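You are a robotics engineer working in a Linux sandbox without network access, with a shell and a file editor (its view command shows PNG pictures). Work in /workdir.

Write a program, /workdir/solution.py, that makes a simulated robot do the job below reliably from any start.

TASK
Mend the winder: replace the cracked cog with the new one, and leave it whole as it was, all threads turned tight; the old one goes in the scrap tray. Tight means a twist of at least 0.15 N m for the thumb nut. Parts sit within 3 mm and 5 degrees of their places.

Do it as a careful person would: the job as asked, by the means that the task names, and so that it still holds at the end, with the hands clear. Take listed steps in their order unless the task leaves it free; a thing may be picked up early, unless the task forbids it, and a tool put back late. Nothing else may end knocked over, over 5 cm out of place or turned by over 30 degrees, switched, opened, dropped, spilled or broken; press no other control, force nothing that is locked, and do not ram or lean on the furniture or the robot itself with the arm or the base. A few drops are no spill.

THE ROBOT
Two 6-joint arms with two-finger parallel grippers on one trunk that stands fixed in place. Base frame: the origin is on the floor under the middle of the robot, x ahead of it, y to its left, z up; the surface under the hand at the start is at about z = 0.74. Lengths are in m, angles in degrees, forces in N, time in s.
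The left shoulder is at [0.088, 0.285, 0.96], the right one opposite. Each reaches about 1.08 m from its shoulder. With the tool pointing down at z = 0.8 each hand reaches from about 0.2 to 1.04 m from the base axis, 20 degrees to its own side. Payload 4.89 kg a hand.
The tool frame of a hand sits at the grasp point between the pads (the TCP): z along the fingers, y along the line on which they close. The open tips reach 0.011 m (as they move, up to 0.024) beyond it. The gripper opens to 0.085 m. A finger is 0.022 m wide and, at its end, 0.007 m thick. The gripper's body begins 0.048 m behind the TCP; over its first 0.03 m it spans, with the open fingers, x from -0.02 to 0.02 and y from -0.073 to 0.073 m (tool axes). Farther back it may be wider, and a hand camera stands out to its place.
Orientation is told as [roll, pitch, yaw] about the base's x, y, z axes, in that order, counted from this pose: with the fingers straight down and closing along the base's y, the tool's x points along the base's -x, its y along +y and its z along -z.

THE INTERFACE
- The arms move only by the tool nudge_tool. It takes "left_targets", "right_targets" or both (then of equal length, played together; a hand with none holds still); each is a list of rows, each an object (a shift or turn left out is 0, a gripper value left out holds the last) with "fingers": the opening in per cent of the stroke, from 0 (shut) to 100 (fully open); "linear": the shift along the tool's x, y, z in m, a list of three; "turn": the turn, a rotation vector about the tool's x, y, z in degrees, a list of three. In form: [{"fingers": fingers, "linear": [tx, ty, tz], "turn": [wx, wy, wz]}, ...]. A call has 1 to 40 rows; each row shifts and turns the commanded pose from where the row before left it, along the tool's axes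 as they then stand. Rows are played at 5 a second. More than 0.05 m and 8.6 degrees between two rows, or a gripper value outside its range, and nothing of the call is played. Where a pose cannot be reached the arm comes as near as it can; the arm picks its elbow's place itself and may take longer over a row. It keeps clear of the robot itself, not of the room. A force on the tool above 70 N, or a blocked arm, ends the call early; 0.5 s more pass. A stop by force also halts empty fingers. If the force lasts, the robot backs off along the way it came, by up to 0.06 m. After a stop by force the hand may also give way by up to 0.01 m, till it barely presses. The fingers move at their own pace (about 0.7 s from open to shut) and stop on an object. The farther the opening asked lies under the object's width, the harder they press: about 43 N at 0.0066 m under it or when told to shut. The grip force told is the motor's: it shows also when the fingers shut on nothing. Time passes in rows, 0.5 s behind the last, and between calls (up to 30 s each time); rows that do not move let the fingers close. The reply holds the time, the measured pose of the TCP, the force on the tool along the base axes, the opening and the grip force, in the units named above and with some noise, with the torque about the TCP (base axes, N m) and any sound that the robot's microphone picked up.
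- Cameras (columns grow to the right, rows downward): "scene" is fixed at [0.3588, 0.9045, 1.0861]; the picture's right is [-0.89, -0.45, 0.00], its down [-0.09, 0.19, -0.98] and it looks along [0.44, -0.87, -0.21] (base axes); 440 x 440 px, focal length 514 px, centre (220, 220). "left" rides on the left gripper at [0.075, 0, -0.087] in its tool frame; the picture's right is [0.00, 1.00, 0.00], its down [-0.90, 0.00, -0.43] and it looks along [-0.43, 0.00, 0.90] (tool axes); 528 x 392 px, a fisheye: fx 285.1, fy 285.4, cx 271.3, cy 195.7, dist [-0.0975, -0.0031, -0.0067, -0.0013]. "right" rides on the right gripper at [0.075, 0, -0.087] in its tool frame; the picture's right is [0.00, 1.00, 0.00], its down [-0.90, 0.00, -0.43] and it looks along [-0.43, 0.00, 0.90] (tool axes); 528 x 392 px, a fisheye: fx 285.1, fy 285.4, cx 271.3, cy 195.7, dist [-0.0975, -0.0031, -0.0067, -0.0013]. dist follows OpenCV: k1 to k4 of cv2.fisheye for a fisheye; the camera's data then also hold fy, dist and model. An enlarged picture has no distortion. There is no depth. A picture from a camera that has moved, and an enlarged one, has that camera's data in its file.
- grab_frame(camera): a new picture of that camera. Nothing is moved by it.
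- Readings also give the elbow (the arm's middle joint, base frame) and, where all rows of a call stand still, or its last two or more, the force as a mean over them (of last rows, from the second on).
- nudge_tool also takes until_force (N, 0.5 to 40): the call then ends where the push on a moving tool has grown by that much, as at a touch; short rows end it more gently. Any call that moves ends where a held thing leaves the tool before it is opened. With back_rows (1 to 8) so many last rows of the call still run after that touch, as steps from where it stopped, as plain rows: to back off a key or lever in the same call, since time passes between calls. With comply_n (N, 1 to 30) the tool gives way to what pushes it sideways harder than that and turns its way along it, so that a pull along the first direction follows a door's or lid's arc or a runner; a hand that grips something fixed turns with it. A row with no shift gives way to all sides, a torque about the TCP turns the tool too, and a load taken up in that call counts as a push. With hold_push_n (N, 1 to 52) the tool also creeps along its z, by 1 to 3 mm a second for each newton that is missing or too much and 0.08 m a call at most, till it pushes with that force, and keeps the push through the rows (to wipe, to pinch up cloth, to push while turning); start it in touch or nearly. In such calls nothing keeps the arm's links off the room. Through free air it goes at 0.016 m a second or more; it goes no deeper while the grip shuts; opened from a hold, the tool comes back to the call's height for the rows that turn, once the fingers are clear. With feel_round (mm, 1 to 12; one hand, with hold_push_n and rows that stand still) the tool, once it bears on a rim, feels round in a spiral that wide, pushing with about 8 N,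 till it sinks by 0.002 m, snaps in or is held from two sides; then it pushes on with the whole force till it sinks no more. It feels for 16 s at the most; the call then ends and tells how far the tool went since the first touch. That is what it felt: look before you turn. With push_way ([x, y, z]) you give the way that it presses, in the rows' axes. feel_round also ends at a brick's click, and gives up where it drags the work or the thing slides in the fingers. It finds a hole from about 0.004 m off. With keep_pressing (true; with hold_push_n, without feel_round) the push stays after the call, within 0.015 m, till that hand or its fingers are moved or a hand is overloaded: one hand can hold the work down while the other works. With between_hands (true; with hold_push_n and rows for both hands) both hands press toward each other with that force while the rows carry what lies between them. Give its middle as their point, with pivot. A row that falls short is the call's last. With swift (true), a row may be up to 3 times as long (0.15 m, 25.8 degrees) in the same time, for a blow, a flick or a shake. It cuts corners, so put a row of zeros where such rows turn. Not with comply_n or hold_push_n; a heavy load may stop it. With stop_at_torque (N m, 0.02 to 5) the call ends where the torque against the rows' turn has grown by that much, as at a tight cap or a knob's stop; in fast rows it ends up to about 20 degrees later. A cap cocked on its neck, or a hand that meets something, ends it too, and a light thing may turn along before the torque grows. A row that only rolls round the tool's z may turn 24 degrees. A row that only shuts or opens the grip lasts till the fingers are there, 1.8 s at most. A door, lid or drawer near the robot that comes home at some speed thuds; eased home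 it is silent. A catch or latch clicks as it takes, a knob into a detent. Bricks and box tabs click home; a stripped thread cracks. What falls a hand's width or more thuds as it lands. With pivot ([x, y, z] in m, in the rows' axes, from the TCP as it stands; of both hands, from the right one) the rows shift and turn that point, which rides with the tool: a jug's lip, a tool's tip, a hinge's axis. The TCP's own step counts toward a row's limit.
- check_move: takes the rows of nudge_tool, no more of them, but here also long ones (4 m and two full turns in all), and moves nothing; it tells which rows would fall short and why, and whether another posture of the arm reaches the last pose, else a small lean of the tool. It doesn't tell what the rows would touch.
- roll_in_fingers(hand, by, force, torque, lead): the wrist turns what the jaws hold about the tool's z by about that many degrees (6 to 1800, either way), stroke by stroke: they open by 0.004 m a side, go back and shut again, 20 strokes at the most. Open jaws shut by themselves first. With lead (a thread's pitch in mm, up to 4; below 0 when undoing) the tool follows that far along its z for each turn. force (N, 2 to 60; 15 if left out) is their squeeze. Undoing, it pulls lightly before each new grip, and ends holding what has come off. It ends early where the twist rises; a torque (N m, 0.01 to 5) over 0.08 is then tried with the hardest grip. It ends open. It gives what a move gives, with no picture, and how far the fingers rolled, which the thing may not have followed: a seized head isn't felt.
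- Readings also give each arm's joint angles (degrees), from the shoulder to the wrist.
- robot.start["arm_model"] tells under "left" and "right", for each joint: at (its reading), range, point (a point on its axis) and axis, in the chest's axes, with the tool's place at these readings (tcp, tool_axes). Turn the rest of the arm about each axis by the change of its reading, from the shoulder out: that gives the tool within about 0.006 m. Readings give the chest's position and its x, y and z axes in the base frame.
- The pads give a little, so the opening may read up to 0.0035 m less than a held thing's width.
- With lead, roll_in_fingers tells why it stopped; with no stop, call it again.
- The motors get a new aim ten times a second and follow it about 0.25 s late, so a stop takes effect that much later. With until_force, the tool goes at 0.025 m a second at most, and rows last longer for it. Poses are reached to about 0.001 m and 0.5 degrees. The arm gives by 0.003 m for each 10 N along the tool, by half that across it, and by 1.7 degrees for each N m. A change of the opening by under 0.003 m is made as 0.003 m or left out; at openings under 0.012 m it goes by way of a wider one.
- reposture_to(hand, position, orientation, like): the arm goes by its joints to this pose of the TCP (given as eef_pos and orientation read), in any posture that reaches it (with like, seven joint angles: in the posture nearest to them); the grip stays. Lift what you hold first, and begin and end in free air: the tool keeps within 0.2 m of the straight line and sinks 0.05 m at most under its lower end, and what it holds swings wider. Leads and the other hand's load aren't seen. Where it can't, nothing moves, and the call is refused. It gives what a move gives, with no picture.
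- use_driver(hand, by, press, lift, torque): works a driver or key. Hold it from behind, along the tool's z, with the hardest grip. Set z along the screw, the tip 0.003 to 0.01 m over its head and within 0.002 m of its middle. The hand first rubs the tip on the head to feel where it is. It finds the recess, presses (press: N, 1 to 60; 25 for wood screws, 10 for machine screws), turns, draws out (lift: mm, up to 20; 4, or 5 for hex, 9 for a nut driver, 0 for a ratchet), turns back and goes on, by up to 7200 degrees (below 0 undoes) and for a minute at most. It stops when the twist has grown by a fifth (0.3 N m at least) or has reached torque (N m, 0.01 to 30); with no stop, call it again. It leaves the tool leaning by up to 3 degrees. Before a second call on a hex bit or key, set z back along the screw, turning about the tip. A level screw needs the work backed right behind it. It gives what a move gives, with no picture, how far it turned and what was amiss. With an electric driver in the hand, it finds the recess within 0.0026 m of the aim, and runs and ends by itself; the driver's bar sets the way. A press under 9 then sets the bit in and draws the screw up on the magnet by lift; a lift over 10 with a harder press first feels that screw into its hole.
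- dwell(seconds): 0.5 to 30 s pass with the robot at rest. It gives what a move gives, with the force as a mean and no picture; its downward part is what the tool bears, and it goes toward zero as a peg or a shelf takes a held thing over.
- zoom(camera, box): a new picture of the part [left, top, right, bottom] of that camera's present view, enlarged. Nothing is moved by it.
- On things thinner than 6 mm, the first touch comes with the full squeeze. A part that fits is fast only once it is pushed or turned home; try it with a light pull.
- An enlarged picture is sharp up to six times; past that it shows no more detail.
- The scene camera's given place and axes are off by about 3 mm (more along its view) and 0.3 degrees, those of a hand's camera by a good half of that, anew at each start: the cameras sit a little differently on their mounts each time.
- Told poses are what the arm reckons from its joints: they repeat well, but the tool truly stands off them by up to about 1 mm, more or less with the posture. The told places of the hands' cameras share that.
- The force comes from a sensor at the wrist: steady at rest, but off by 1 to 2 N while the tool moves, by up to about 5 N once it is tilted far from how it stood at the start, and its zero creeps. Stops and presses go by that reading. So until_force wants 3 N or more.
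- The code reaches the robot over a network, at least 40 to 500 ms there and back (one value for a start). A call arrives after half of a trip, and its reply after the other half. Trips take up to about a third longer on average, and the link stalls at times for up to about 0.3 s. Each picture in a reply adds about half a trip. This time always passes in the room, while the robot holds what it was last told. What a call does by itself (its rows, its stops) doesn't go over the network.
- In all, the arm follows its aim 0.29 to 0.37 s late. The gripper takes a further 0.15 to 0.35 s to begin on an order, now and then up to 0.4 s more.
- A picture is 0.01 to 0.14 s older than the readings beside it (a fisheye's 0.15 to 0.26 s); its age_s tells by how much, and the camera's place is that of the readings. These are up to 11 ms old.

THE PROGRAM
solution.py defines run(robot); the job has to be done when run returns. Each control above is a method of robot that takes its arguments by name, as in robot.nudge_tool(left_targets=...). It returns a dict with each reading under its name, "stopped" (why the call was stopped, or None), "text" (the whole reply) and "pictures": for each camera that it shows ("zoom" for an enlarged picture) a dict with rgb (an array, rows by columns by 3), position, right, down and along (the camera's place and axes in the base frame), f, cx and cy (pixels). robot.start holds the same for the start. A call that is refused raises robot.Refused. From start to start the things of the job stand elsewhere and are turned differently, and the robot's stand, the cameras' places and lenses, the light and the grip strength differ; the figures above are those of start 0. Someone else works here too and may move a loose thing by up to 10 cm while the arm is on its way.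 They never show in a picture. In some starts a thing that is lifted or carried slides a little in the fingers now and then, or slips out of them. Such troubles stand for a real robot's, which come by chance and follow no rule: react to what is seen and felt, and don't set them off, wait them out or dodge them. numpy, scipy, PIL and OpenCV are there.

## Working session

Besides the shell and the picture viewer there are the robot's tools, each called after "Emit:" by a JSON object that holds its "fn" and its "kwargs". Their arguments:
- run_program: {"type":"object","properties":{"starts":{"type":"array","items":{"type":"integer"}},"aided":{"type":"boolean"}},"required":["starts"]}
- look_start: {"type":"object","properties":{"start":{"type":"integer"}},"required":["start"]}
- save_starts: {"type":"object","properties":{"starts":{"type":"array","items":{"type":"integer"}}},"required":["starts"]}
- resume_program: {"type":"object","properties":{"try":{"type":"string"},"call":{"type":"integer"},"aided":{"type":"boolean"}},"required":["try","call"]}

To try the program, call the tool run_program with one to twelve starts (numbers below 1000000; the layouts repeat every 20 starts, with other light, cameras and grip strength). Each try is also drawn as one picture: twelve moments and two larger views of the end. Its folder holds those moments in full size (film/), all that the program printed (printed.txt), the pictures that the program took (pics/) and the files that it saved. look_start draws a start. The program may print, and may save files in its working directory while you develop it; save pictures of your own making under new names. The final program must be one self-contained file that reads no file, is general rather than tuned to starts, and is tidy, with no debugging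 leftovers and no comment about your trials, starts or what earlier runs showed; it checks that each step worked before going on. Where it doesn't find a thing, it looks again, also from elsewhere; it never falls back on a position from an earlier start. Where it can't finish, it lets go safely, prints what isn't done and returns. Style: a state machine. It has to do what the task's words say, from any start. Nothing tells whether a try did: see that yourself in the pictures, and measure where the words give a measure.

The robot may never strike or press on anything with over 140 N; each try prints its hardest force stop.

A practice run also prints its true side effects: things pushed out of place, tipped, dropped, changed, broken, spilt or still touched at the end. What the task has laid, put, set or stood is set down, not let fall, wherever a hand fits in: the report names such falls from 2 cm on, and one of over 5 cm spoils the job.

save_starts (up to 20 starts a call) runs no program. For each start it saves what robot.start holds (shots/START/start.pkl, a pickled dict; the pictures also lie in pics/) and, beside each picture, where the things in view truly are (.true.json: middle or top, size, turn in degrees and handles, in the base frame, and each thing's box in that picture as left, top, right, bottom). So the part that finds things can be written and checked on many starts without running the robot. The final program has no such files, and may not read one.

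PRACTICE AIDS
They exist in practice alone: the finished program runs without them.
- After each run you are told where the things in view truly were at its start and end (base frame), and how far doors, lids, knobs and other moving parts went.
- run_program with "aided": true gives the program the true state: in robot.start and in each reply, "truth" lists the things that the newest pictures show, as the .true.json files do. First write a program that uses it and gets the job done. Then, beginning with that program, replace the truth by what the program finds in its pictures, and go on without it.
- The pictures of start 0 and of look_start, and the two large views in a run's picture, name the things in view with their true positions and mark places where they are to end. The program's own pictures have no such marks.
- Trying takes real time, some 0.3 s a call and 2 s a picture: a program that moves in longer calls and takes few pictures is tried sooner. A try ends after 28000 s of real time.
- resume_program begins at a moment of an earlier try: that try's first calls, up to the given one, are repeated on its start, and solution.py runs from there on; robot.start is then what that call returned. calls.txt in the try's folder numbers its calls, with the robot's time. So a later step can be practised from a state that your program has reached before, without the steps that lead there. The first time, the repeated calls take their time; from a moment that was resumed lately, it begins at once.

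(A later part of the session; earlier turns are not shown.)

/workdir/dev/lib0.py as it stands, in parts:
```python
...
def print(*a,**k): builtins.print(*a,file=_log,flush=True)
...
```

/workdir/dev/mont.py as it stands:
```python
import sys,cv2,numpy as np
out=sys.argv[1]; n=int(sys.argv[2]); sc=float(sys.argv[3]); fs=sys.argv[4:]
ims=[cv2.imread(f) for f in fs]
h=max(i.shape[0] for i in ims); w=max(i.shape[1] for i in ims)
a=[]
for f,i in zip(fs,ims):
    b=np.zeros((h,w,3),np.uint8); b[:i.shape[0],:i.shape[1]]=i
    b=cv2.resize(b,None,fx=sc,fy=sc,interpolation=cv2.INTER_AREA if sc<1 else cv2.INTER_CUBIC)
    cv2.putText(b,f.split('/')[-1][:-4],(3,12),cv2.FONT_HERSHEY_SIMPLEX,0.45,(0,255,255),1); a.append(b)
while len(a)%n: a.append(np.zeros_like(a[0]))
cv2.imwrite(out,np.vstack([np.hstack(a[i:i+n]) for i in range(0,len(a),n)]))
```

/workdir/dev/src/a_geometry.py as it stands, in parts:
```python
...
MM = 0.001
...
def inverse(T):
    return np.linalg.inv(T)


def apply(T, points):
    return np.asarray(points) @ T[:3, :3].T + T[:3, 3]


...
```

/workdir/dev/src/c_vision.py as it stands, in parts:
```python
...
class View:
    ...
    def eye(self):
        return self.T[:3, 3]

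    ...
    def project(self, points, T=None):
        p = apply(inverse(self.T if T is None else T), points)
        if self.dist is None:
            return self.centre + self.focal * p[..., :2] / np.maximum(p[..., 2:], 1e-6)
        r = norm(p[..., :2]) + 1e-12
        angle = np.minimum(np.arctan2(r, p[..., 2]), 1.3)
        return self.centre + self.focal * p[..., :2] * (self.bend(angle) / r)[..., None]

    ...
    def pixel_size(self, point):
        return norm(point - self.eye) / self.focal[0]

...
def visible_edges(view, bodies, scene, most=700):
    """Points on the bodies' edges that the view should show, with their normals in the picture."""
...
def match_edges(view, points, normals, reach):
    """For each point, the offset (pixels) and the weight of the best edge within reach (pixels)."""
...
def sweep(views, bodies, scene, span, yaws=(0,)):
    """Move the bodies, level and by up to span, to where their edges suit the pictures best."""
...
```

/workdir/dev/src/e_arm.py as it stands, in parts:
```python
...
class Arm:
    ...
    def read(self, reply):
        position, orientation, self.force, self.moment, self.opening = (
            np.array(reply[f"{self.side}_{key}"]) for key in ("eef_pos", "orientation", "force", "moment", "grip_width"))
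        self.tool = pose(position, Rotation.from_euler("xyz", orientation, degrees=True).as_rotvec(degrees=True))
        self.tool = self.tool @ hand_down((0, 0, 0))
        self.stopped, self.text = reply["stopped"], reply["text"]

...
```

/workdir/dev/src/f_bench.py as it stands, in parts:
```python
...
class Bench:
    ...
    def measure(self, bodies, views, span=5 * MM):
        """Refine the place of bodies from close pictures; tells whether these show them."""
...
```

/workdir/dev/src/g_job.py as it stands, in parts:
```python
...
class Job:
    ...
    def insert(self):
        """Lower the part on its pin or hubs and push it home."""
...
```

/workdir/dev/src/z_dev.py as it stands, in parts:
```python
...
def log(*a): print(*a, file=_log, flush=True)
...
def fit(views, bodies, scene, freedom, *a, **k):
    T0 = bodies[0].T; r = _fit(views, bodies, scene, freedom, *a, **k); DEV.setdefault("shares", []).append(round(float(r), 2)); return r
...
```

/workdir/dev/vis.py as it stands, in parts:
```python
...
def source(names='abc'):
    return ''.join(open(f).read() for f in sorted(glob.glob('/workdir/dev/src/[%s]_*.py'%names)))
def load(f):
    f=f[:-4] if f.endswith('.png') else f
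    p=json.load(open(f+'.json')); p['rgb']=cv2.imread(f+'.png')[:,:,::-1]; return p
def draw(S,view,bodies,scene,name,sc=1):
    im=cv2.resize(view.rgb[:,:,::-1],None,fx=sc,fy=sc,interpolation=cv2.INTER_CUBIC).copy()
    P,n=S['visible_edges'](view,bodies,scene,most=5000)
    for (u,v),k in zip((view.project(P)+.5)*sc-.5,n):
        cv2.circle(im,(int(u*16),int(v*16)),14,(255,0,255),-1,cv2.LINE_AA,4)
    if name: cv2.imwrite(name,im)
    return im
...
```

View /workdir/runs/019_start3/film.png

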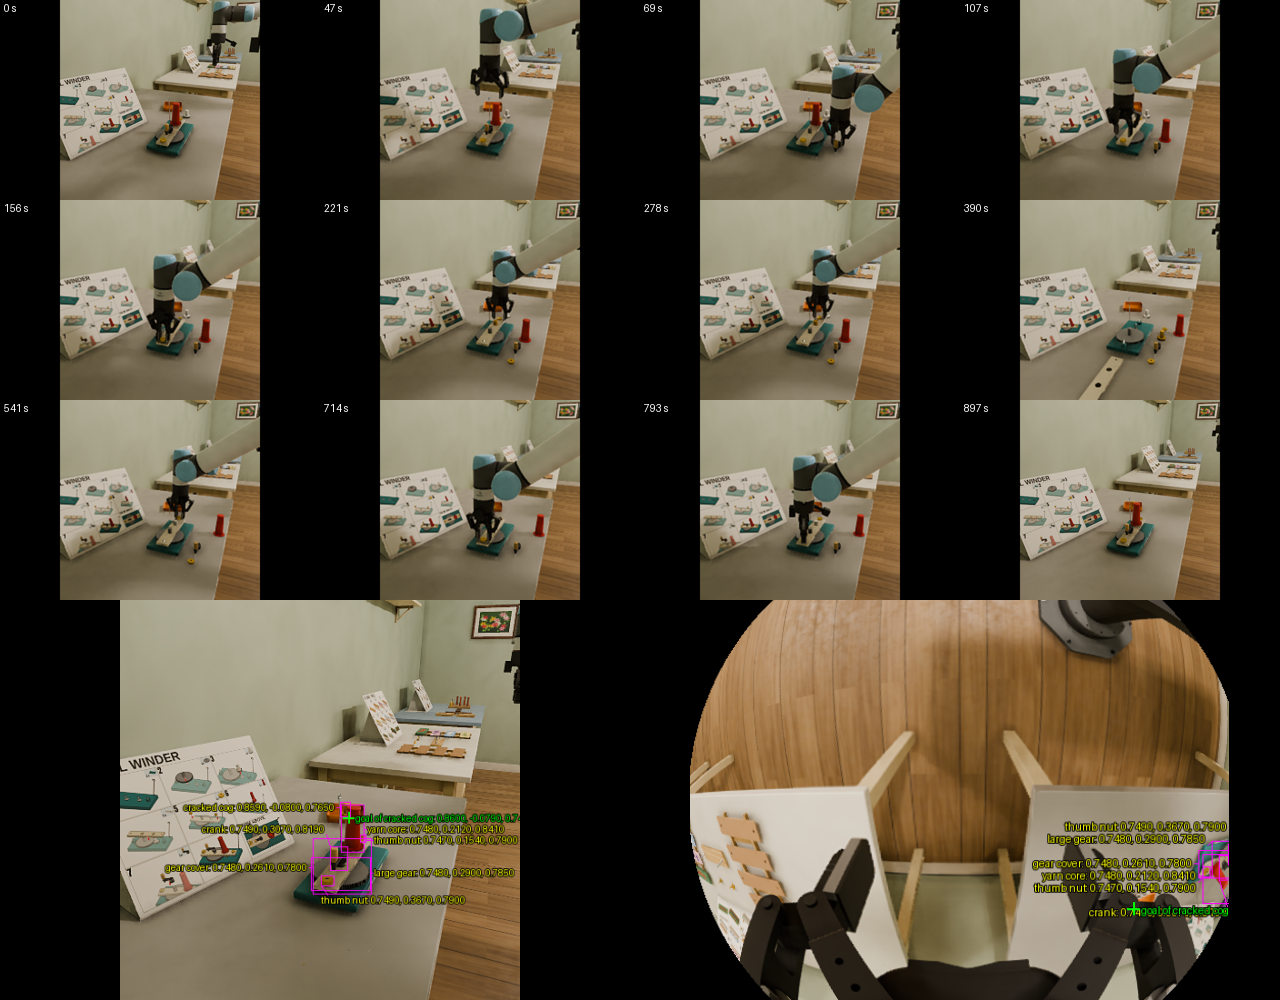

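```bash
cd /workdir; for s in 9 13; do echo == $s; grep -A24 "stopped in row.*torque grew" runs/019_start$s/log.txt | grep "play#" | grep -v until_force| awk '{for(i=1;i<=NF;i++) if($i=="yaw") y=$(i+1); match($0,/M \[[^]]*\] w [0-9.]*/); m=substr($0,RSTART,RLENGTH); n=split(m,a,/[] []+/); printf "%s:%s/%s ", y, a[n-2], a[n]} END {print ""}'; done; python3 - <<'E'
import pickle
d=pickle.load(open('/workdir/runs/019_start3/p070.pkl','rb'))
print(d['truth'])
E
cat runs/019_start1/printed.txt; python3 dev/mont.py /tmp/m.png 3 1 runs/019_start1/p04{0,3,4,5,6}.png runs/019_start1/p037.png
```

```text
== 9
59.9:-0.14/23.2 28.4:0.03/24.8 26.4:0./24.3 24.3:0.01/24.3 22.3:-0.02/24.0 20.1:-0.03/24.0 18.0:-0.09/23.5 16.4:0.02/23.2 14.5:0.06/23.2 12.5:0.09/23.2 10.6:0.08/23.2 8.5:0.12/23.2 6.6:0.14/23.2 4.3:0.15/23.2 2.5:0.12/23.2 0.7:0.15/23.2 -1.4:0.23/23.2 -3.4:0.21/23.2 -5.5:0.18/23.2 -7.2:0.23/23.5 -9.3:0.25/23.5 60.7:-0.15/23.2 28.3:0.06/24.3 26.4:0.01/24.3 24.2:-0.02/24.0 22.2:-0.04/24.0 20.2:-0.07/23.5 18.4:-0.02/23.2 16.4:-0.02/23.2 14.5:0.08/23.2 12.6:0.08/23.2 10.7:0.12/23.2 8.6:0.12/23.2 6.7:0.15/23.2 4.7:0.13/23.2 2.7:0.19/23.2 0.9:0.14/23.2 -1.3:0.19/23.2 -3.0:0.18/23.2 -5.1:0.28/23.5 
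== 13
-30.0:-0.13/23.2 30.2:0.01/36.5 28.7:0.08/24.8 26.6:0.07/24.8 24.6:0.08/24.3 22.3:0.04/24.3 20.3:0.05/24.0 18.2:-0.01/24.0 16.5:-0.05/23.7 14.4:0.02/23.2 12.4:0.09/23.2 10.5:0.08/23.2 8.7:0.07/23.2 6.7:0.18/23.2 4.8:0.17/23.2 2.5:0.17/23.2 0.7:0.15/23.2 -1.3:0.24/23.2 -3.4:0.27/23.2 77.8:-0.13/24.8 30.4:0./35.5 28.7:0.09/24.8 26.9:0.11/24.8 24.8:0.15/24.8 22.8:0.1/24.8 20.8:0.15/24.8 19.0:0.13/24.8 16.9:0.13/24.8 14.8:0.13/24.8 12.8:0.14/24.8 10.6:0.09/24.8 8.6:0.08/24.3 6.6:0.04/24.3 4.4:0.04/24.0 2.4:-0.04/24.0 0.3:-0.11/23.7 -1.3:0.02/23.2 -3.1:0.1/23.2 -5.1:0.21/23.2 -7.1:0.22/23.2 -9.2:0.19/23.2 -10.9:0.28/23.2 
[{'name': 'large gear', 'centre': [0.748, 0.29, 0.785], 'size': [0.119, 0.119, 0.042], 'yaw': -90.0, 'tilt': 0, 'foot_top_z': [0.764, 0.806]}, {'name': 'cog', 'centre': [0.747, 0.212, 0.785], 'size': [0.035, 0.035, 0.042], 'yaw': 105.0, 'tilt': 0, 'foot_top_z': [0.764, 0.806]}, {'name': 'gear cover', 'centre': [0.748, 0.261, 0.78], 'size': [0.243, 0.048, 0.009], 'yaw': -90.0, 'tilt': 0, 'foot_top_z': [0.776, 0.785]}, {'name': 'yarn core', 'centre': [0.564, 0.14, 0.787], 'size': [0.052, 0.052, 0.095], 'yaw': -90.0, 'tilt': 0, 'foot_top_z': [0.74, 0.835]}, {'name': 'thumb nut', 'centre': [0.749, 0.367, 0.79], 'size': [0.025, 0.025, 0.01], 'yaw': 64.0, 'tilt': 0, 'foot_top_z': [0.785, 0.794]}, {'name': 'thumb nut', 'centre': [0.747, 0.154, 0.79], 'size': [0.025, 0.025, 0.01], 'yaw': 35.0, 'tilt': 0, 'foot_top_z': [0.785, 0.794]}, {'name': 'crank', 'centre': [0.63, 0.308, 0.764], 'size': [0.061, 0.026, 0.048], 'yaw': -89.0, 'tilt': 0, 'foot_top_z': [0.74, 0.788]}, {'name': 'cracked cog', 'centre': [0.859, -0.08, 0.765], 'size': [0.035, 0.035, 0.042], 'yaw': -92.0, 'tilt': 0, 'foot_top_z': [0.744, 0.786]}, {'name': 'scrap', 'top': [0.86, -0.079, 0.744], 'size':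 [0.104, 0.104], 'yaw': -73.0}, {'name': 'winder base', 'centre': [0.751, 0.243, 0.811], 'size': [0.284, 0.138, 0.142], 'yaw': -90.0, 'tilt': 0, 'foot_top_z': [0.74, 0.882]}, {'name': 'leaflet', 'centre': [1.075, 0.323, 0.873], 'size': [0.42, 0.193, 0.265], 'yaw': -106.0, 'tilt': 0, 'foot_top_z': [0.74, 1.005]}]
Stopped, because the new cog was not found. Not done: fit the new cog, fit the cover, fit the right nut, fit the left nut, fit the core, fit the crank
```

View /tmp/m.png

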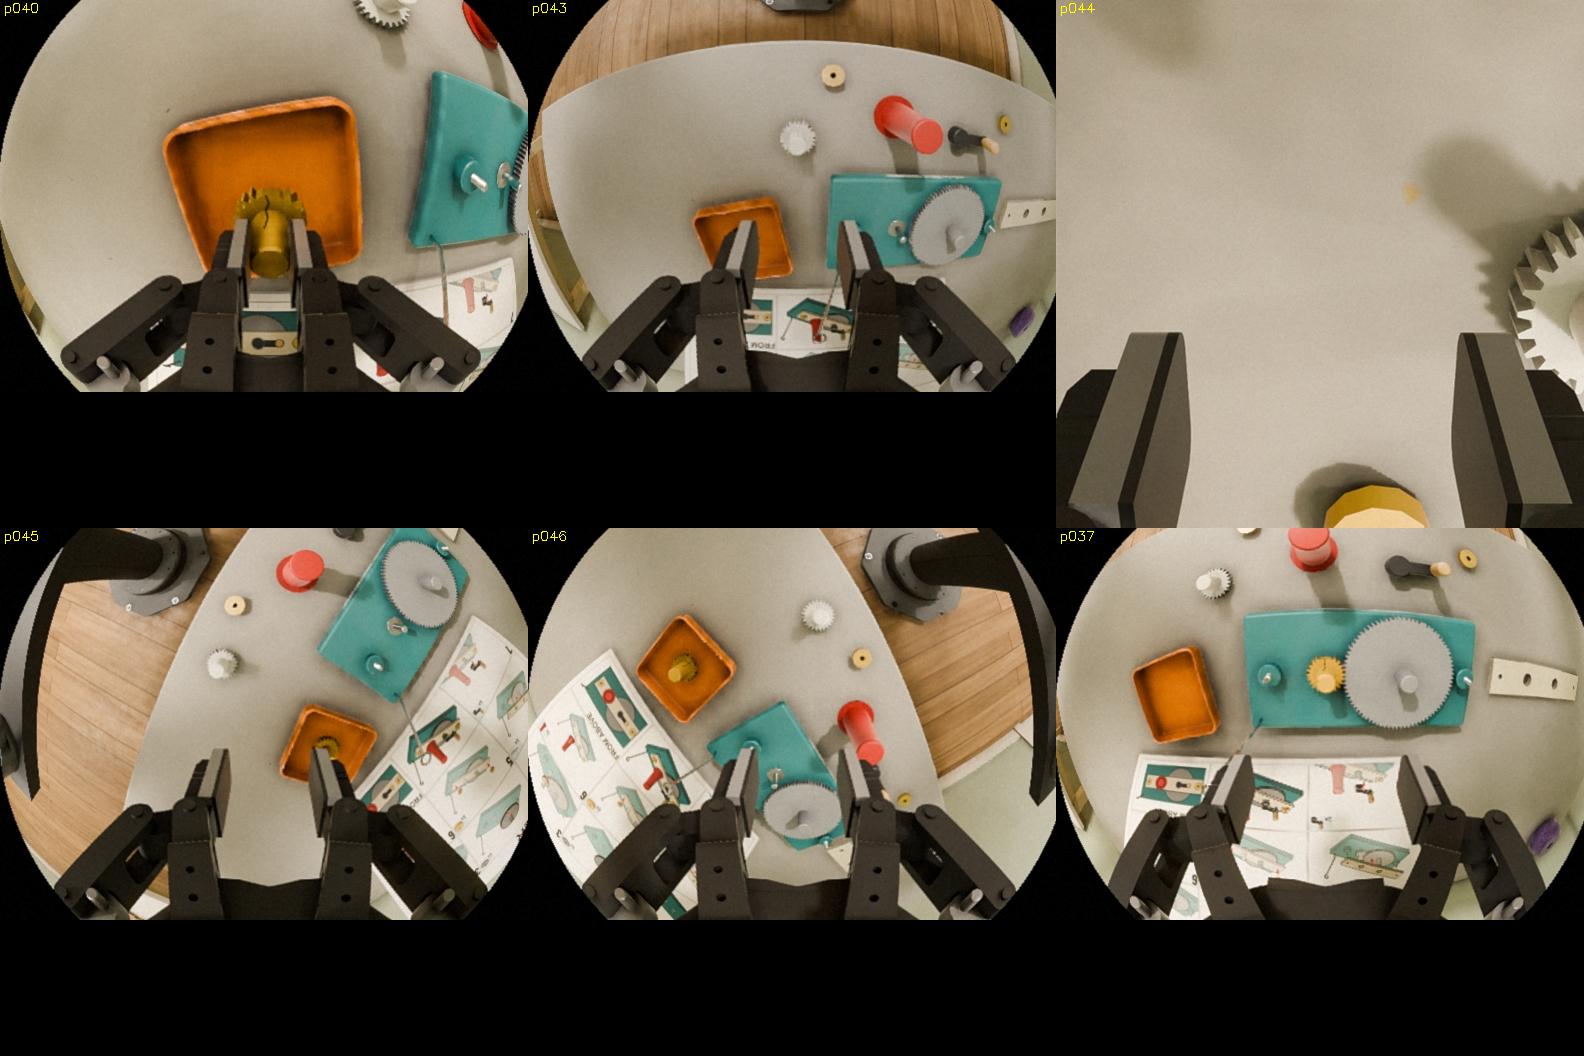

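```bash
cd /workdir; for d in runs/019_* runs/018_start1{6,7} runs/017_* ; do echo $d $(ls -l --time-style=+%H:%M:%S $d/calls.txt | awk '{print $6}') $(ls -lt --time-style=+%H:%M:%S $d | tail -1| awk '{print $6,$7}') $(wc -l < $d/calls.txt); done 2>/dev/null | head -20; ls -l --time-style=+%H:%M:%S solution.py; du -sh runs; df -h /workdir | tail -1; for s in 1 3 9 13; do echo == $s; grep -E "^    grip|DROP|search|back_off|feel" runs/019_start$s/log.txt | cut -c1-130; done
```

```text
runs/019_start1 00:00:00 00:00:00 film.png 205
runs/019_start13 00:00:00 00:00:00 film.png 446
runs/019_start3 00:00:00 00:00:00 film.png 456
runs/019_start9 00:00:00 00:00:00 film.png 493
runs/018_start16 00:00:00 00:00:00 film.png 25
runs/018_start17 00:00:00 00:00:00 film.png 25
runs/017_start0 00:00:00 00:00:00 film.png 25
runs/017_start1 00:00:00 00:00:00 film.png 25
runs/017_start2 00:00:00 00:00:00 film.png 25
runs/017_start3 00:00:00 00:00:00 film.png 25
runs/017_start4 00:00:00 00:00:00 film.png 25
runs/017_start5 00:00:00 00:00:00 film.png 25
runs/017_start6 00:00:00 00:00:00 film.png 25
runs/017_start7 00:00:00 00:00:00 film.png 25
runs/017_start8 00:00:00 00:00:00 film.png 25
runs/017_start9 00:00:00 00:00:00 film.png 25
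-rw-r--r-- 1 agent agent 80726 08:00:51 solution.py
626M	runs
/dev/vda        252G  2.2G   79G   3% /
== 1
    grip p015 True [0.66, 0.51, 0.42, 0.35, 0.41, 0.57] off (-0.2,0.3,-0.5) yaw -0.2 tilt 0.2 0.2s
    grip p020 True [0.6, 0.66, 0.61, 0.37, 0.29, 0.58] off (0.8,0.7,-0.9) yaw 0.0 tilt 0.3 0.3s
    grip p025 True [0.87] off (1.1,1.0,-0.2) yaw 0.0 tilt 0.1 0.1s
    grip p030 True [0.85] off (0.9,1.0,-0.2) yaw 0.0 tilt 0.2 0.2s
    grip p035 True [0.95] off (-0.1,-0.5,0.0) yaw -0.0 tilt 0.1 0.1s
    grip p041 True [0.71, 0.65, 0.71, 0.47, 0.45, 0.76] off (-0.1,1.0,-0.5) yaw 0.6 tilt 0.1 0.4s
[#199 t430] search fit new cog left tries 1
== 3
    grip p015 True [0.57, 0.51, 0.52, 0.33, 0.43, 0.55] off (0.3,0.2,-0.4) yaw -0.6 tilt 0.3 0.3s
    grip p020 True [0.58, 0.51, 0.5, 0.36, 0.35, 0.57] off (0.7,0.8,-0.7) yaw -0.0 tilt 0.3 0.4s
    grip p025 True [0.88] off (0.6,-0.2,-0.2) yaw 0.0 tilt 0.2 0.1s
    grip p030 True [0.86] off (0.9,-0.2,-0.2) yaw 0.0 tilt 0.2 0.2s
    grip p035 True [0.91] off (0.5,-1.4,-0.3) yaw 0.2 tilt 0.1 0.1s
    grip p040 True [0.61, 0.59, 0.65, 0.48, 0.53, 0.72] off (1.1,0.8,-2.1) yaw 0.7 tilt 0.7 0.4s
    grip p045 True [0.78, 0.65, 0.73, 0.46, 0.47, 0.78] off (-0.3,1.4,-0.1) yaw 0.7 tilt 0.1 0.3s
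    grip p050 True [0.63, 0.65, 0.64, 0.43, 0.38, 0.69] off (-0.4,-0.0,0.1) yaw -1.5 tilt 0.1 0.3s
    grip p056 True [0.89] off (0.4,-0.5,-0.5) yaw 0.0 tilt 0.1 0.1s
    grip p062 True [0.78, 0.79, 0.76, 0.7, 0.43, 0.77] off (1.1,-0.3,-0.3) yaw -0.0 tilt 0.1 0.3s
    grip p068 True [0.85, 0.87, 0.83, 0.9, 0.83, 0.89] off (0.6,0.3,-0.0) yaw -0.0 tilt 0.1 0.3s
    grip p074 True [0.52, 0.51, 0.52, 0.45, 0.24, 0.5] off (-0.7,-0.1,0.0) yaw -0.0 tilt 0.5 0.7s
    grip p080 True [0.72, 0.48, 0.54, 0.37, 0.53, 0.68] off (0.5,-0.1,-0.3) yaw 0.4 tilt 0.2 0.5s
== 9
    grip p015 True [0.6, 0.49, 0.5, 0.34, 0.35, 0.58] off (1.1,0.9,0.4) yaw 0.1 tilt 0.2 0.3s
    grip p020 True [0.65, 0.55, 0.6, 0.41, 0.33, 0.61] off (1.0,0.1,-0.2) yaw -0.0 tilt 0.4 0.3s
    grip p025 True [0.89] off (0.5,0.8,-0.3) yaw 0.0 tilt 0.1 0.1s
    grip p030 True [0.85, 0.93, 0.9, 0.93, 0.86, 0.91] off (0.5,0.2,-1.9) yaw -0.0 tilt 0.3 0.4s
    grip p035 True [0.96] off (0.7,-0.7,-0.5) yaw -0.2 tilt 0.1 0.1s
    grip p040 True [0.83, 0.7, 0.71, 0.57, 0.57, 0.84] off (-0.0,-0.0,-0.2) yaw 0.5 tilt 0.2 0.3s
    grip p045 True [0.58, 0.7, 0.54, 0.45, 0.47, 0.69] off (2.1,-1.0,-2.9) yaw -0.7 tilt 0.3 0.3s
[#215 t432] search fit new cog right tries 1
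    grip p051 True [0.68, 0.73, 0.55, 0.51, 0.42, 0.82] off (1.3,0.6,-2.7) yaw -0.3 tilt 0.4 0.3s
    grip p056 True [0.83, 0.67, 0.69, 0.53, 0.64, 0.81] off (0.1,-0.1,-0.2) yaw -0.6 tilt 0.0 0.4s
    grip p062 True [0.93] off (0.6,-0.1,-0.0) yaw 0.2 tilt 0.2 0.1s
    grip p068 True [0.89] off (0.5,0.4,0.6) yaw 0.0 tilt 0.1 0.1s
    grip p074 True [0.93] off (0.7,-0.1,-0.6) yaw 0.0 tilt 0.1 0.1s
    grip p080 True [0.62, 0.57, 0.61, 0.34, 0.31, 0.63] off (-0.3,0.6,-0.1) yaw -0.0 tilt 0.3 0.4s
    grip p086 True [0.8, 0.56, 0.62, 0.46, 0.45, 0.74] off (0.6,0.1,-0.6) yaw -0.1 tilt 0.1 0.5s
== 13
    grip p015 True [0.62, 0.49, 0.5, 0.36, 0.38, 0.53] off (-0.1,-0.1,-0.5) yaw -0.4 tilt 0.3 0.2s
    grip p020 True [0.53, 0.59, 0.52, 0.38, 0.29, 0.54] off (1.2,0.3,-0.0) yaw 0.0 tilt 0.7 0.3s
    grip p025 True [0.89] off (0.6,0.7,-0.2) yaw 0.0 tilt 0.2 0.1s
    grip p030 True [0.9] off (0.8,-0.1,-0.1) yaw 0.0 tilt 0.1 0.1s
    grip p035 True [0.97] off (-0.0,-0.1,-0.7) yaw 0.2 tilt 0.2 0.1s
    grip p041 True [0.7, 0.66, 0.66, 0.53, 0.6, 0.77] off (1.0,0.1,-2.2) yaw 0.1 tilt 0.6 0.4s
    grip p046 True [0.72, 0.58, 0.67, 0.49, 0.42, 0.8] off (0.3,0.3,-1.8) yaw -0.3 tilt 0.8 0.4s
    grip p052 True [0.93] off (-0.2,-0.2,0.1) yaw 0.1 tilt 0.1 0.1s
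    grip p058 True [0.84, 0.89, 0.86, 0.85, 0.65, 0.9] off (0.4,-1.0,-1.6) yaw -0.0 tilt 0.7 0.3s
    grip p064 True [0.83, 0.89, 0.86, 0.76, 0.68, 0.89] off (0.7,-1.3,-1.6) yaw -0.0 tilt 0.6 0.2s
    grip p070 True [0.58, 0.57, 0.59, 0.39, 0.34, 0.53] off (-0.2,-0.1,-0.3) yaw 0.0 tilt 0.3 0.8s
    grip p076 True [0.79, 0.56, 0.49, 0.39, 0.44, 0.74] off (-0.1,0.1,-0.3) yaw 0.3 tilt 0.1 0.3s
```

```bash
cd /workdir; grep -A4 -E "grip p0(41|46|58|64)" runs/019_start13/log.txt | cut -c1-170; grep -A2 -E "grip p0(25|30|40|45|51|56)" runs/019_start9/log.txt | cut -c1-170;  sed -n '/#215 t432/,+12p' runs/019_start9/log.txt | cut -c1-170; grep -B8 "#215 t432" runs/019_start9/log.txt | cut -c1-170
```

```text
    grip p041 True [0.7, 0.66, 0.66, 0.53, 0.6, 0.77] off (1.0,0.1,-2.2) yaw 0.1 tilt 0.6 0.4s
      play#195 9 {'until_force': 3.5} tool [ 551.7 -208.5  788.3] yaw -0.0 e [0. 0. 0.] F [0.7 0.2 0.9] M [-0.04  0.08  0.01] w 17.9 stopped in row 8 ( the force on the t
    measure old cog p042 True [0.91] (551.7,-208.5,744.0) yaw -0.6 tilt 0.0 0.3s
[#198 t394] step_done scrap old cog left tries 2
[#198 t394] next_step scrap old cog left tries 2
--
    grip p046 True [0.72, 0.58, 0.67, 0.49, 0.42, 0.8] off (0.3,0.3,-1.8) yaw -0.3 tilt 0.8 0.4s
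[#218 t424] insert fit new cog left tries 2
      play#219 16 {'until_force': 5} tool [648.7  61.6 808.7] yaw -6.1 e [ 0.64 -0.28 -0.08] F [-0.2 -0.3  0.1] M [ 0.04 -0.04  0.02] w 17.6   
      play#220 25 {'until_force': 8.0} tool [648.7  61.5 808.2] yaw -6.1 e [0. 0. 0.] F [-0.1 -0.5  0.9] M [ 0.04 -0.07  0.03] w 17.6 stopped in row 6 ( the force on the 
[#222 t433] check_seat fit new cog left tries 2
--
    grip p058 True [0.84, 0.89, 0.86, 0.85, 0.65, 0.9] off (0.4,-1.0,-1.6) yaw -0.0 tilt 0.7 0.3s
[#265 t500] start_thread fit right nut left tries 2
      play#266 8 {'until_force': 3.5} tool [648.8   2.  819. ] yaw 90.2 e [0. 0. 0.] F [ 0.  -0.4 -0.4] M [ 0.04 -0.03  0.01] w 24.8 stopped in row 8 ( the force on the t
      play#267 24 {'stop_at_torque': 0.2} tool [648.8   3.2 816.4] yaw -89.9 e [ 0.54  0.09 -0.4 ] F [-0.4 -0.1  0. ] M [ 0.08 -0.27  0.03] w 24.8   
      play#268 4  tool [648.8   3.3 816.5] yaw -89.9 e [ 0.53  0.23 -2.9 ] F [ 0.2 -1.  -8.8] M [ 0.11 -0.2   0.  ] w 24.8   
--
    grip p064 True [0.83, 0.89, 0.86, 0.76, 0.68, 0.89] off (0.7,-1.3,-1.6) yaw -0.0 tilt 0.6 0.2s
[#336 t666] start_thread fit left nut left tries 2
      play#337 8 {'until_force': 3.5} tool [649.7 215.3 817.1] yaw 90.1 e [0. 0. 0.] F [ 0.2  0.6 -0.4] M [-0.01  0.03  0.03] w 24.8 stopped in row 8 ( the force on the t
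      play#338 24 {'stop_at_torque': 0.2} tool [649.5 216.6 816.6] yaw -89.9 e [ 1.27 -0.67  1.67] F [2.7 1.2 0.9] M [0.04 0.05 0.04] w 24.8   
    tug True
    grip p025 True [0.89] off (0.5,0.8,-0.3) yaw 0.0 tilt 0.1 0.1s
      play#109 9 {'until_force': 3.5} tool [650.2 229.7 766.6] yaw 90.1 e [0. 0. 0.] F [ 0.  -0.1  0.6] M [0.01 0.   0.  ] w 24.8 stopped in row 7 ( the force on the tool
    measure left nut p026 True [0.91] (650.0,228.8,740.0) yaw -179.8 tilt 0.0 0.1s
--
    grip p030 True [0.85, 0.93, 0.9, 0.93, 0.86, 0.91] off (0.5,0.2,-1.9) yaw -0.0 tilt 0.3 0.4s
      play#154 8 {'until_force': 3.5} tool [680.7 -25.1 766.7] yaw 89.9 e [0. 0. 0.] F [0.3 0.3 1. ] M [-0.04  0.05  0.02] w 24.8 stopped in row 7 ( the force on the tool
    measure right nut p031 True [0.9] (680.1,-26.4,740.0) yaw -180.0 tilt 0.0 0.2s
--
    grip p040 True [0.83, 0.7, 0.71, 0.57, 0.57, 0.84] off (-0.0,-0.0,-0.2) yaw 0.5 tilt 0.2 0.3s
      play#190 9 {'until_force': 3.5} tool [740.3 -85.1 784.1] yaw -0.6 e [0. 0. 0.] F [-0.2  0.   0.9] M [ 0.01 -0.02  0.  ] w 18.1 stopped in row 8 ( the force on the t
    measure old cog p041 True [0.86] (739.7,-85.6,740.0) yaw -0.4 tilt 0.0 0.3s
--
    grip p045 True [0.58, 0.7, 0.54, 0.45, 0.47, 0.69] off (2.1,-1.0,-2.9) yaw -0.7 tilt 0.3 0.3s
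      play#212 8 {'until_force': 3.5} tool [ 748.3 -246.7  788.6] yaw 1.0 e [0. 0. 0.] F [ 0.3  0.1 -0.1] M [-0.01  0.02  0.01] w 18.1 stopped in row 7 (  the force on th
    measure old cog p046 True [0.79] (749.0,-247.7,744.0) yaw 0.2 tilt 0.0 0.3s
--
    grip p051 True [0.68, 0.73, 0.55, 0.51, 0.42, 0.82] off (1.3,0.6,-2.7) yaw -0.3 tilt 0.4 0.3s
      play#234 8 {'until_force': 3.5} tool [799.3 -99.4 784.2] yaw 0.1 e [0. 0. 0.] F [ 0.1 -0.1 -0.3] M [0. 0. 0.] w 17.5 stopped in row 8 (  the force on the tool chang
    measure new cog p052 True [0.92] (799.0,-100.2,740.0) yaw -73.0 tilt 0.0 0.2s
--
    grip p056 True [0.83, 0.67, 0.69, 0.53, 0.64, 0.81] off (0.1,-0.1,-0.2) yaw -0.6 tilt 0.0 0.4s
[#253 t507] insert fit new cog left tries 5
      play#254 16 {'until_force': 5} tool [799.8  61.9 807.9] yaw -1.7 e [-0.01  0.26  0.78] F [-0.1 -0.3  2.2] M [0.01 0.03 0.01] w 17.5   
[#215 t432] step_done scrap old cog right tries 3
[#215 t432] next_step scrap old cog right tries 3
[#215 t432] locate fit new cog right tries 0
    grasp left True None 0.3s
    grasp right True None 0.3s
    grasp left False None 2.9s
    grasp right False None 2.8s
[#215 t432] search fit new cog right tries 1
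    refresh p048 [0.58, 0.57, 0.76, 0.86, 0.95] 0.2s
    find new cog p047,p048 True [0.08, 0.06, 0.46] (812.8,-105.3,740.0) yaw -70.6 tilt 0.0 1.3s
[#219 t447] locate fit new cog right tries 2
    grasp left True None 1.0s
    grasp right True ((0, 0, 31), True, array([ 0., -0., -0.])) 0.1s
[#206 t420] lift scrap old cog right tries 2
      play#207 4 {'until_force': 8} tool [739.6 -87.  796.1] yaw 0.4 e [ 0.27 -0.08 -0.13] F [ 0.2 -0.2 -0.6] M [ 0.02  0.02 -0.02] w 18.1   
[#207 t421] deliver scrap old cog right tries 2
[#207 t421] scrap scrap old cog right tries 2
    measure tray p044 True [0.46] (750.0,-247.1,740.0) yaw -92.2 tilt 0.0 0.2s
    grip p045 True [0.58, 0.7, 0.54, 0.45, 0.47, 0.69] off (2.1,-1.0,-2.9) yaw -0.7 tilt 0.3 0.3s
      play#212 8 {'until_force': 3.5} tool [ 748.3 -246.7  788.6] yaw 1.0 e [0. 0. 0.] F [ 0.3  0.1 -0.1] M [-0.01  0.02  0.01] w 18.1 stopped in row 7 (  the force on th
    measure old cog p046 True [0.79] (749.0,-247.7,744.0) yaw 0.2 tilt 0.0 0.3s
[#215 t432] step_done scrap old cog right tries 3
[#215 t432] next_step scrap old cog right tries 3
[#215 t432] locate fit new cog right tries 0
    grasp left True None 0.3s
    grasp right True None 0.3s
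    grasp left False None 2.9s
    grasp right False None 2.8s
[#215 t432] search fit new cog right tries 1
```

```bash
cd /workdir; cat >> dev/vis.py <<'E'
def pic(S,f):
    """a logged picture: view, bodies dict, record"""
    d=pickle.load(open(f+'.pkl','rb')); V=S['View']; v=V.__new__(V); v.__dict__.update(d['view']); v.rgb=np.ascontiguousarray(cv2.imread(f+'.png')[:,:,::-1])
    v._slopes={}; v._hsv=None; v.tag=os.path.basename(f); v.gripper=S['Body']('g',S['gripper_shape'](round(d['w'],3),False),d['tool'])
    b=S['Bench'](); allb={x.name:x for x in [b.base,b.gear,b.tray,b.leaflet,*b.parts.values()]}
    for n,(T,seated) in d['scene'].items():
        allb[n].T=T; b.scene.append(allb[n])
        if seated is not None: allb[n].seated=seated
    return v,b,allb,d
E
cat > /tmp/g1.py <<'E'
import sys; sys.path.insert(0,'/workdir/dev')
from vis import *
S={}; exec(source('abcdefg'),S)
ims=[]
for f in sys.argv[1:]:
    v,b,allb,d=pic(S,'/workdir/runs/'+f)
    p=allb[d['held']]
    ims.append(draw(S,v,[p],b.scene,None,1))
    ims[-1]=cv2.resize(ims[-1],(528,528))
while len(ims)%3: ims.append(ims[0]*0)
cv2.imwrite('/tmp/m.png',np.vstack([np.hstack(ims[i:i+3]) for i in range(0,len(ims),3)]))
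E
python3 /tmp/g1.py 019_start13/p041 019_start13/p046 019_start9/p040 019_start13/p058 019_start13/p070 019_start13/p015
```

```text
(no output)
```

View /tmp/m.png

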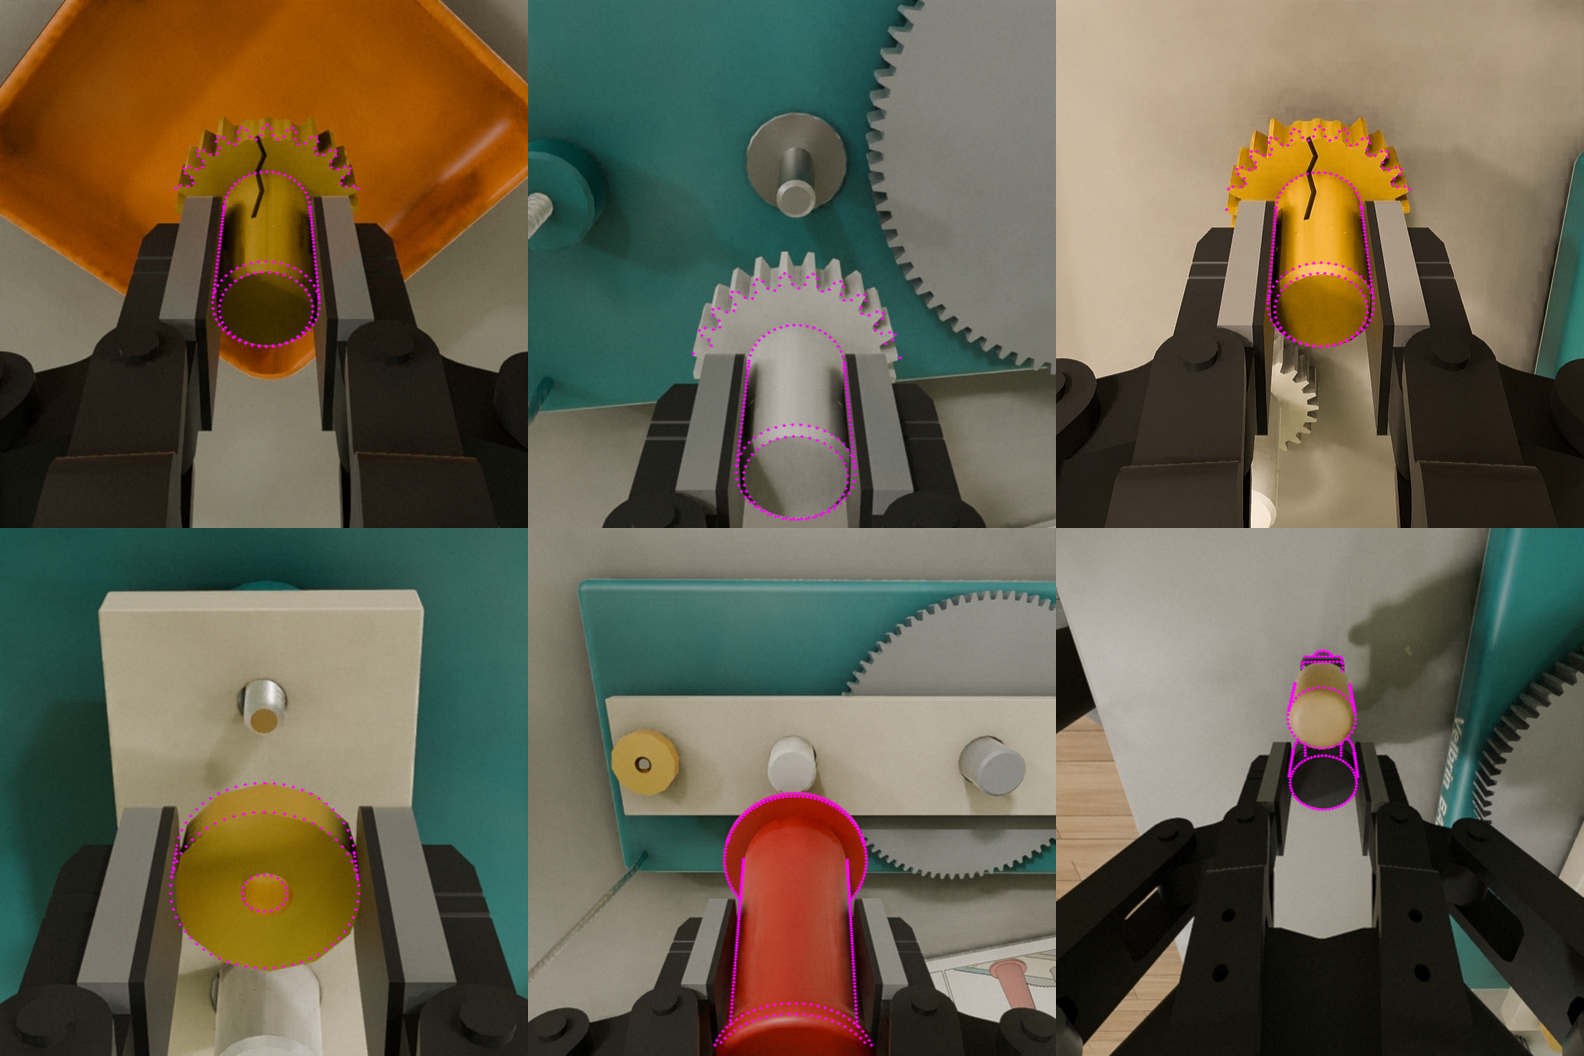

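```bash
cd /workdir; cat > /tmp/g2.py <<'E'
import sys,re,collections; sys.path.insert(0,'/workdir/dev')
from vis import *
S={}; exec(source('abcdefg'),S); globals().update({k:S[k] for k in ('apply','inverse','fit','sweep','visible_edges','match_edges','MM','norm','unit')})
def cases(pat='019_*'):
    for r in sorted(glob.glob('/workdir/runs/'+pat)):
        side='left'
        for l in open(r+'/log.txt'):
            if l.startswith('[#'): side=l.split()[-3]
            m=re.match(r'    measure (crank|core|left nut|right nut|cover|old cog|new cog) (p\d+) True',l)
            if m and side=='left': yield r+'/'+m[2],m[1],False
            m=re.match(r'    grip (p\d+) True',l)
            if m and side=='left': yield r+'/'+m[1],None,True
if __name__=='__main__':
  st=collections.defaultdict(list)
  for f,n,held in cases():
    v,b,allb,d=pic(S,f); n=n or d['held']; p=allb[n]
    if held: 
        sweep([v],[p],b.scene,2*MM); fit([v],[p],b.scene,[1.5,.5,.0,.1,.1,3*bool(p.shape.period)],d['tool'][:3,:3])
    else: b.measure([p],[v],4*MM)
    P,N=visible_edges(v,[p],b.scene); size=v.pixel_size(p.middle)/MM
    off,w=match_edges(v,P,N,1.0/size); L=apply(inverse(p.T),P)/MM
    k=n.split()[-1]
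    for l,o,ww,q,nn in zip(L,off,w,P,N):
        c=np.array([0,40.]) if k=='crank' and l[1]>30 and np.hypot(l[0],l[1]-40)<8 else np.zeros(2)
        r=np.hypot(*(l[:2]-c)); out=p.T[:3,:3]@np.array([*(l[:2]-c)/r,0]); s=(v.project(q+out*MM)-v.project(q))@nn; sz=(v.project(q+np.array([0,0,MM]))-v.project(q))@nn
        if k=='cover': continue
        key=(k,held,int(c[1]),round(r,1),round(l[2],1))
        if k=='cog' and r>10: key=(k,held,0,int(r),10)
        st[key].append((ww>0 and abs(o)*size<.35,ww*(abs(o)*size<.8),o*size,s*size,sz*size))
  rest=collections.defaultdict(list)
  for k in sorted(st):
    if len(st[k])<45: rest[(k[0],k[1],k[2],'side',int(k[4]//15*15))]+=st.pop(k)
  for k,a in sorted(st.items())+sorted(rest.items()):
    a=np.array(a,float); A=a[:,3:5]*a[:,1:2]; x=np.linalg.solve(A.T@A+np.eye(2)*.5,A.T@(a[:,2]*a[:,1]))
    print(k,len(a),'share %.2f dr %.2f dz %.2f'%(a[:,0].mean(),*x))
E
python3 /tmp/g2.py
```

```text
('cog', False, 0, np.float64(7.8), np.float64(42.0)) 574 share 0.74 dr 0.03 dz 0.48
('cog', False, 0, np.float64(9.0), np.float64(10.0)) 325 share 0.75 dr 0.06 dz 0.35
('cog', False, 0, np.float64(9.0), np.float64(40.8)) 644 share 0.93 dr 0.02 dz -0.18
('cog', False, 0, 16, 10) 254 share 0.94 dr -0.04 dz -0.22
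('cog', False, 0, 17, 10) 532 share 0.86 dr 0.26 dz -0.06
('cog', False, 0, 18, 10) 528 share 0.75 dr 0.09 dz -0.10
('cog', False, 0, 19, 10) 262 share 0.74 dr -0.01 dz -0.48
('cog', True, 0, np.float64(7.8), np.float64(42.0)) 287 share 0.77 dr -0.01 dz 0.13
('cog', True, 0, np.float64(9.0), np.float64(10.0)) 163 share 0.61 dr 0.20 dz 0.66
('cog', True, 0, np.float64(9.0), np.float64(40.8)) 308 share 0.68 dr -0.09 dz -0.24
('cog', True, 0, 16, 10) 70 share 0.63 dr 0.01 dz -0.01
('cog', True, 0, 17, 10) 140 share 0.66 dr 0.17 dz -0.09
('cog', True, 0, 18, 10) 145 share 0.59 dr 0.11 dz -0.10
('cog', True, 0, 19, 10) 81 share 0.38 dr 0.01 dz -0.38
('core', False, 0, np.float64(15.7), np.float64(91.0)) 497 share 0.89 dr -0.08 dz -0.44
('core', False, 0, np.float64(15.7), np.float64(93.6)) 1050 share 0.64 dr -0.08 dz -0.08
('core', False, 0, np.float64(25.7), np.float64(0.0)) 708 share 0.52 dr -0.25 dz 1.13
('core', False, 0, np.float64(25.7), np.float64(3.1)) 1199 share 0.91 dr -0.01 dz -0.32
('core', True, 0, np.float64(15.7), np.float64(91.0)) 203 share 0.29 dr 0.17 dz 0.15
('core', True, 0, np.float64(15.7), np.float64(93.6)) 168 share 0.42 dr 0.27 dz 0.38
('core', True, 0, np.float64(25.7), np.float64(0.0)) 349 share 0.53 dr -0.08 dz 1.05
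('core', True, 0, np.float64(25.7), np.float64(3.1)) 580 share 0.77 dr 0.07 dz -0.76
('crank', False, 0, np.float64(12.0), np.float64(18.5)) 826 share 0.72 dr 0.10 dz 0.11
('crank', False, 0, np.float64(12.7), np.float64(0.0)) 242 share 0.78 dr -0.05 dz -0.74
('crank', False, 40, np.float64(4.0), np.float64(0.0)) 78 share 0.65 dr -0.08 dz -0.16
('crank', False, 40, np.float64(7.9), np.float64(46.3)) 588 share 0.86 dr 0.03 dz -0.16
('crank', True, 0, np.float64(12.0), np.float64(18.5)) 413 share 0.68 dr -0.11 dz -0.22
('crank', True, 0, np.float64(12.7), np.float64(0.0)) 85 share 0.79 dr -0.03 dz 0.11
('crank', True, 40, np.float64(4.0), np.float64(0.0)) 63 share 0.87 dr -0.05 dz 0.18
('crank', True, 40, np.float64(7.9), np.float64(46.3)) 294 share 0.61 dr -0.06 dz -0.01
('nut', False, 0, np.float64(2.9), np.float64(9.6)) 560 share 0.71 dr 0.26 dz 0.18
('nut', False, 0, np.float64(12.2), np.float64(2.1)) 434 share 0.96 dr -0.09 dz -0.32
('nut', False, 0, np.float64(12.2), np.float64(9.6)) 888 share 0.98 dr -0.04 dz -0.05
('nut', False, 0, np.float64(12.3), np.float64(2.1)) 380 share 0.92 dr -0.15 dz -0.46
('nut', False, 0, np.float64(12.3), np.float64(9.6)) 792 share 0.99 dr -0.06 dz -0.04
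('nut', True, 0, np.float64(2.9), np.float64(9.6)) 280 share 0.32 dr 0.40 dz -0.07
('nut', True, 0, np.float64(12.2), np.float64(2.1)) 209 share 0.94 dr -0.10 dz -0.06
('nut', True, 0, np.float64(12.2), np.float64(9.6)) 412 share 0.81 dr -0.16 dz -0.24
('nut', True, 0, np.float64(12.3), np.float64(2.1)) 175 share 0.93 dr -0.14 dz -0.04
('nut', True, 0, np.float64(12.3), np.float64(9.6)) 368 share 0.76 dr -0.18 dz -0.24
('cog', False, 0, 'side', 0) 112 share 0.86 dr 0.14 dz -0.00
('cog', False, 0, 'side', 15) 364 share 0.88 dr 0.09 dz -0.00
('cog', False, 0, 'side', 30) 252 share 0.87 dr 0.00 dz 0.01
('cog', True, 0, 'side', 0) 52 share 0.42 dr 0.26 dz -0.01
('cog', True, 0, 'side', 15) 145 share 0.72 dr -0.17 dz 0.01
('cog', True, 0, 'side', 30) 99 share 0.61 dr -0.19 dz -0.01
('core', False, 0, 'side', 0) 364 share 0.99 dr -0.08 dz 0.36
('core', False, 0, 'side', 15) 364 share 0.69 dr 0.31 dz 0.03
('core', False, 0, 'side', 30) 336 share 0.15 dr 0.53 dz 0.04
('core', False, 0, 'side', 45) 364 share 0.04 dr 0.65 dz 0.05
('core', False, 0, 'side', 60) 310 share 0.02 dr 0.02 dz 0.00
('core', False, 0, 'side', 90) 84 share 0.94 dr 0.03 dz 0.00
('core', True, 0, 'side', 0) 182 share 0.91 dr 0.07 dz 0.12
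('core', True, 0, 'side', 15) 182 share 0.59 dr 0.36 dz 0.03
('core', True, 0, 'side', 30) 168 share 0.12 dr 0.32 dz 0.05
('core', True, 0, 'side', 45) 182 share 0.13 dr -0.38 dz -0.03
('core', True, 0, 'side', 60) 168 share 0.43 dr -0.13 dz -0.09
('core', True, 0, 'side', 75) 98 share 0.38 dr -0.09 dz -0.01
('crank', False, 0, 'side', 0) 362 share 0.82 dr -0.13 dz -0.03
('crank', False, 0, 'side', 15) 386 share 0.88 dr 0.12 dz 0.57
('crank', False, 40, 'side', 0) 168 share 0.62 dr 0.20 dz 1.50
('crank', False, 40, 'side', 15) 125 share 0.42 dr 0.23 dz 0.88
('crank', False, 40, 'side', 30) 216 share 0.96 dr 0.01 dz 0.03
('crank', False, 40, 'side', 45) 28 share 0.96 dr -0.02 dz 0.00
('crank', True, 0, 'side', 0) 159 share 0.78 dr 0.07 dz 0.00
('crank', True, 0, 'side', 15) 89 share 0.47 dr 0.17 dz 0.64
('crank', True, 40, 'side', 0) 84 share 0.60 dr -0.09 dz 0.24
('crank', True, 40, 'side', 15) 157 share 0.55 dr 0.09 dz 0.44
('crank', True, 40, 'side', 30) 182 share 0.77 dr -0.06 dz -0.01
('crank', True, 40, 'side', 45) 14 share 0.93 dr -0.03 dz 0.00
('nut', False, 0, 'side', 0) 392 share 0.79 dr -0.18 dz 0.00
('nut', True, 0, 'side', 0) 126 share 0.88 dr -0.11 dz -0.02
```

```bash
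cd /workdir; cat > /tmp/g3.py <<'E'
exec(open('/tmp/g2.py').read().split("if __name__")[0])
st=collections.defaultdict(list)
for f,n,held in cases():
    v,b,allb,d=pic(S,f); n=n or d['held']; p=allb[n]
    if n!='core': continue
    if not held: b.measure([p],[v],4*MM)
    else: sweep([v],[p],b.scene,2*MM); fit([v],[p],b.scene,[1.5,.5,.0,.1,.1,0],d['tool'][:3,:3])
    P,N=visible_edges(v,[p],b.scene); size=v.pixel_size(p.middle)/MM
    off,w=match_edges(v,P,N,2.5/size); L=apply(inverse(p.T),P)/MM
    for l,o,ww,q,nn in zip(L,off,w,P,N):
        r=np.hypot(*l[:2]); out=p.T[:3,:3]@np.array([*l[:2]/r,0]); s=(v.project(q+out*MM)-v.project(q))@nn
        if 3.2<l[2]<90.9 and ww>0: st[held,int(l[2]//6*6+3)].append(r+o/s)
for k in sorted(st): print(k,len(st[k]),np.quantile(st[k],[.25,.5,.75]).round(2))
E
python3 /tmp/g3.py; python3 dev/mont.py /tmp/m.png 3 1 runs/019_start3/p072.png runs/019_start3/p076.png runs/019_start3/p018.png
```

```text
(False, 3) 56 [18.67 18.73 18.79]
(False, 9) 140 [18.49 18.57 18.66]
(False, 15) 168 [18.19 18.28 18.38]
(False, 21) 140 [17.91 18.   18.08]
(False, 27) 140 [17.63 17.72 17.82]
(False, 33) 140 [17.25 17.38 17.5 ]
(False, 39) 140 [16.4  16.64 16.89]
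(False, 45) 129 [16.06 16.35 16.47]
(False, 51) 140 [16.21 16.32 16.44]
(False, 57) 140 [15.99 16.12 16.27]
(False, 63) 140 [15.71 15.84 15.98]
(False, 69) 140 [15.41 15.54 15.69]
(False, 75) 30 [15.11 15.44 15.6 ]
(True, 3) 28 [18.59 18.74 18.88]
(True, 9) 70 [18.56 18.68 18.8 ]
(True, 15) 84 [18.31 18.43 18.54]
(True, 21) 70 [17.95 18.09 18.21]
(True, 27) 70 [17.13 17.43 17.63]
(True, 33) 69 [17.31 17.76 17.98]
(True, 39) 62 [14.5  15.07 17.65]
(True, 45) 70 [14.55 14.8  15.01]
(True, 51) 70 [14.52 14.72 14.88]
(True, 57) 70 [14.16 14.4  14.56]
(True, 63) 70 [13.79 14.16 14.31]
(True, 69) 70 [13.82 14.   14.13]
(True, 75) 70 [13.6  13.8  14.02]
(True, 81) 55 [13.15 13.64 14.38]
```

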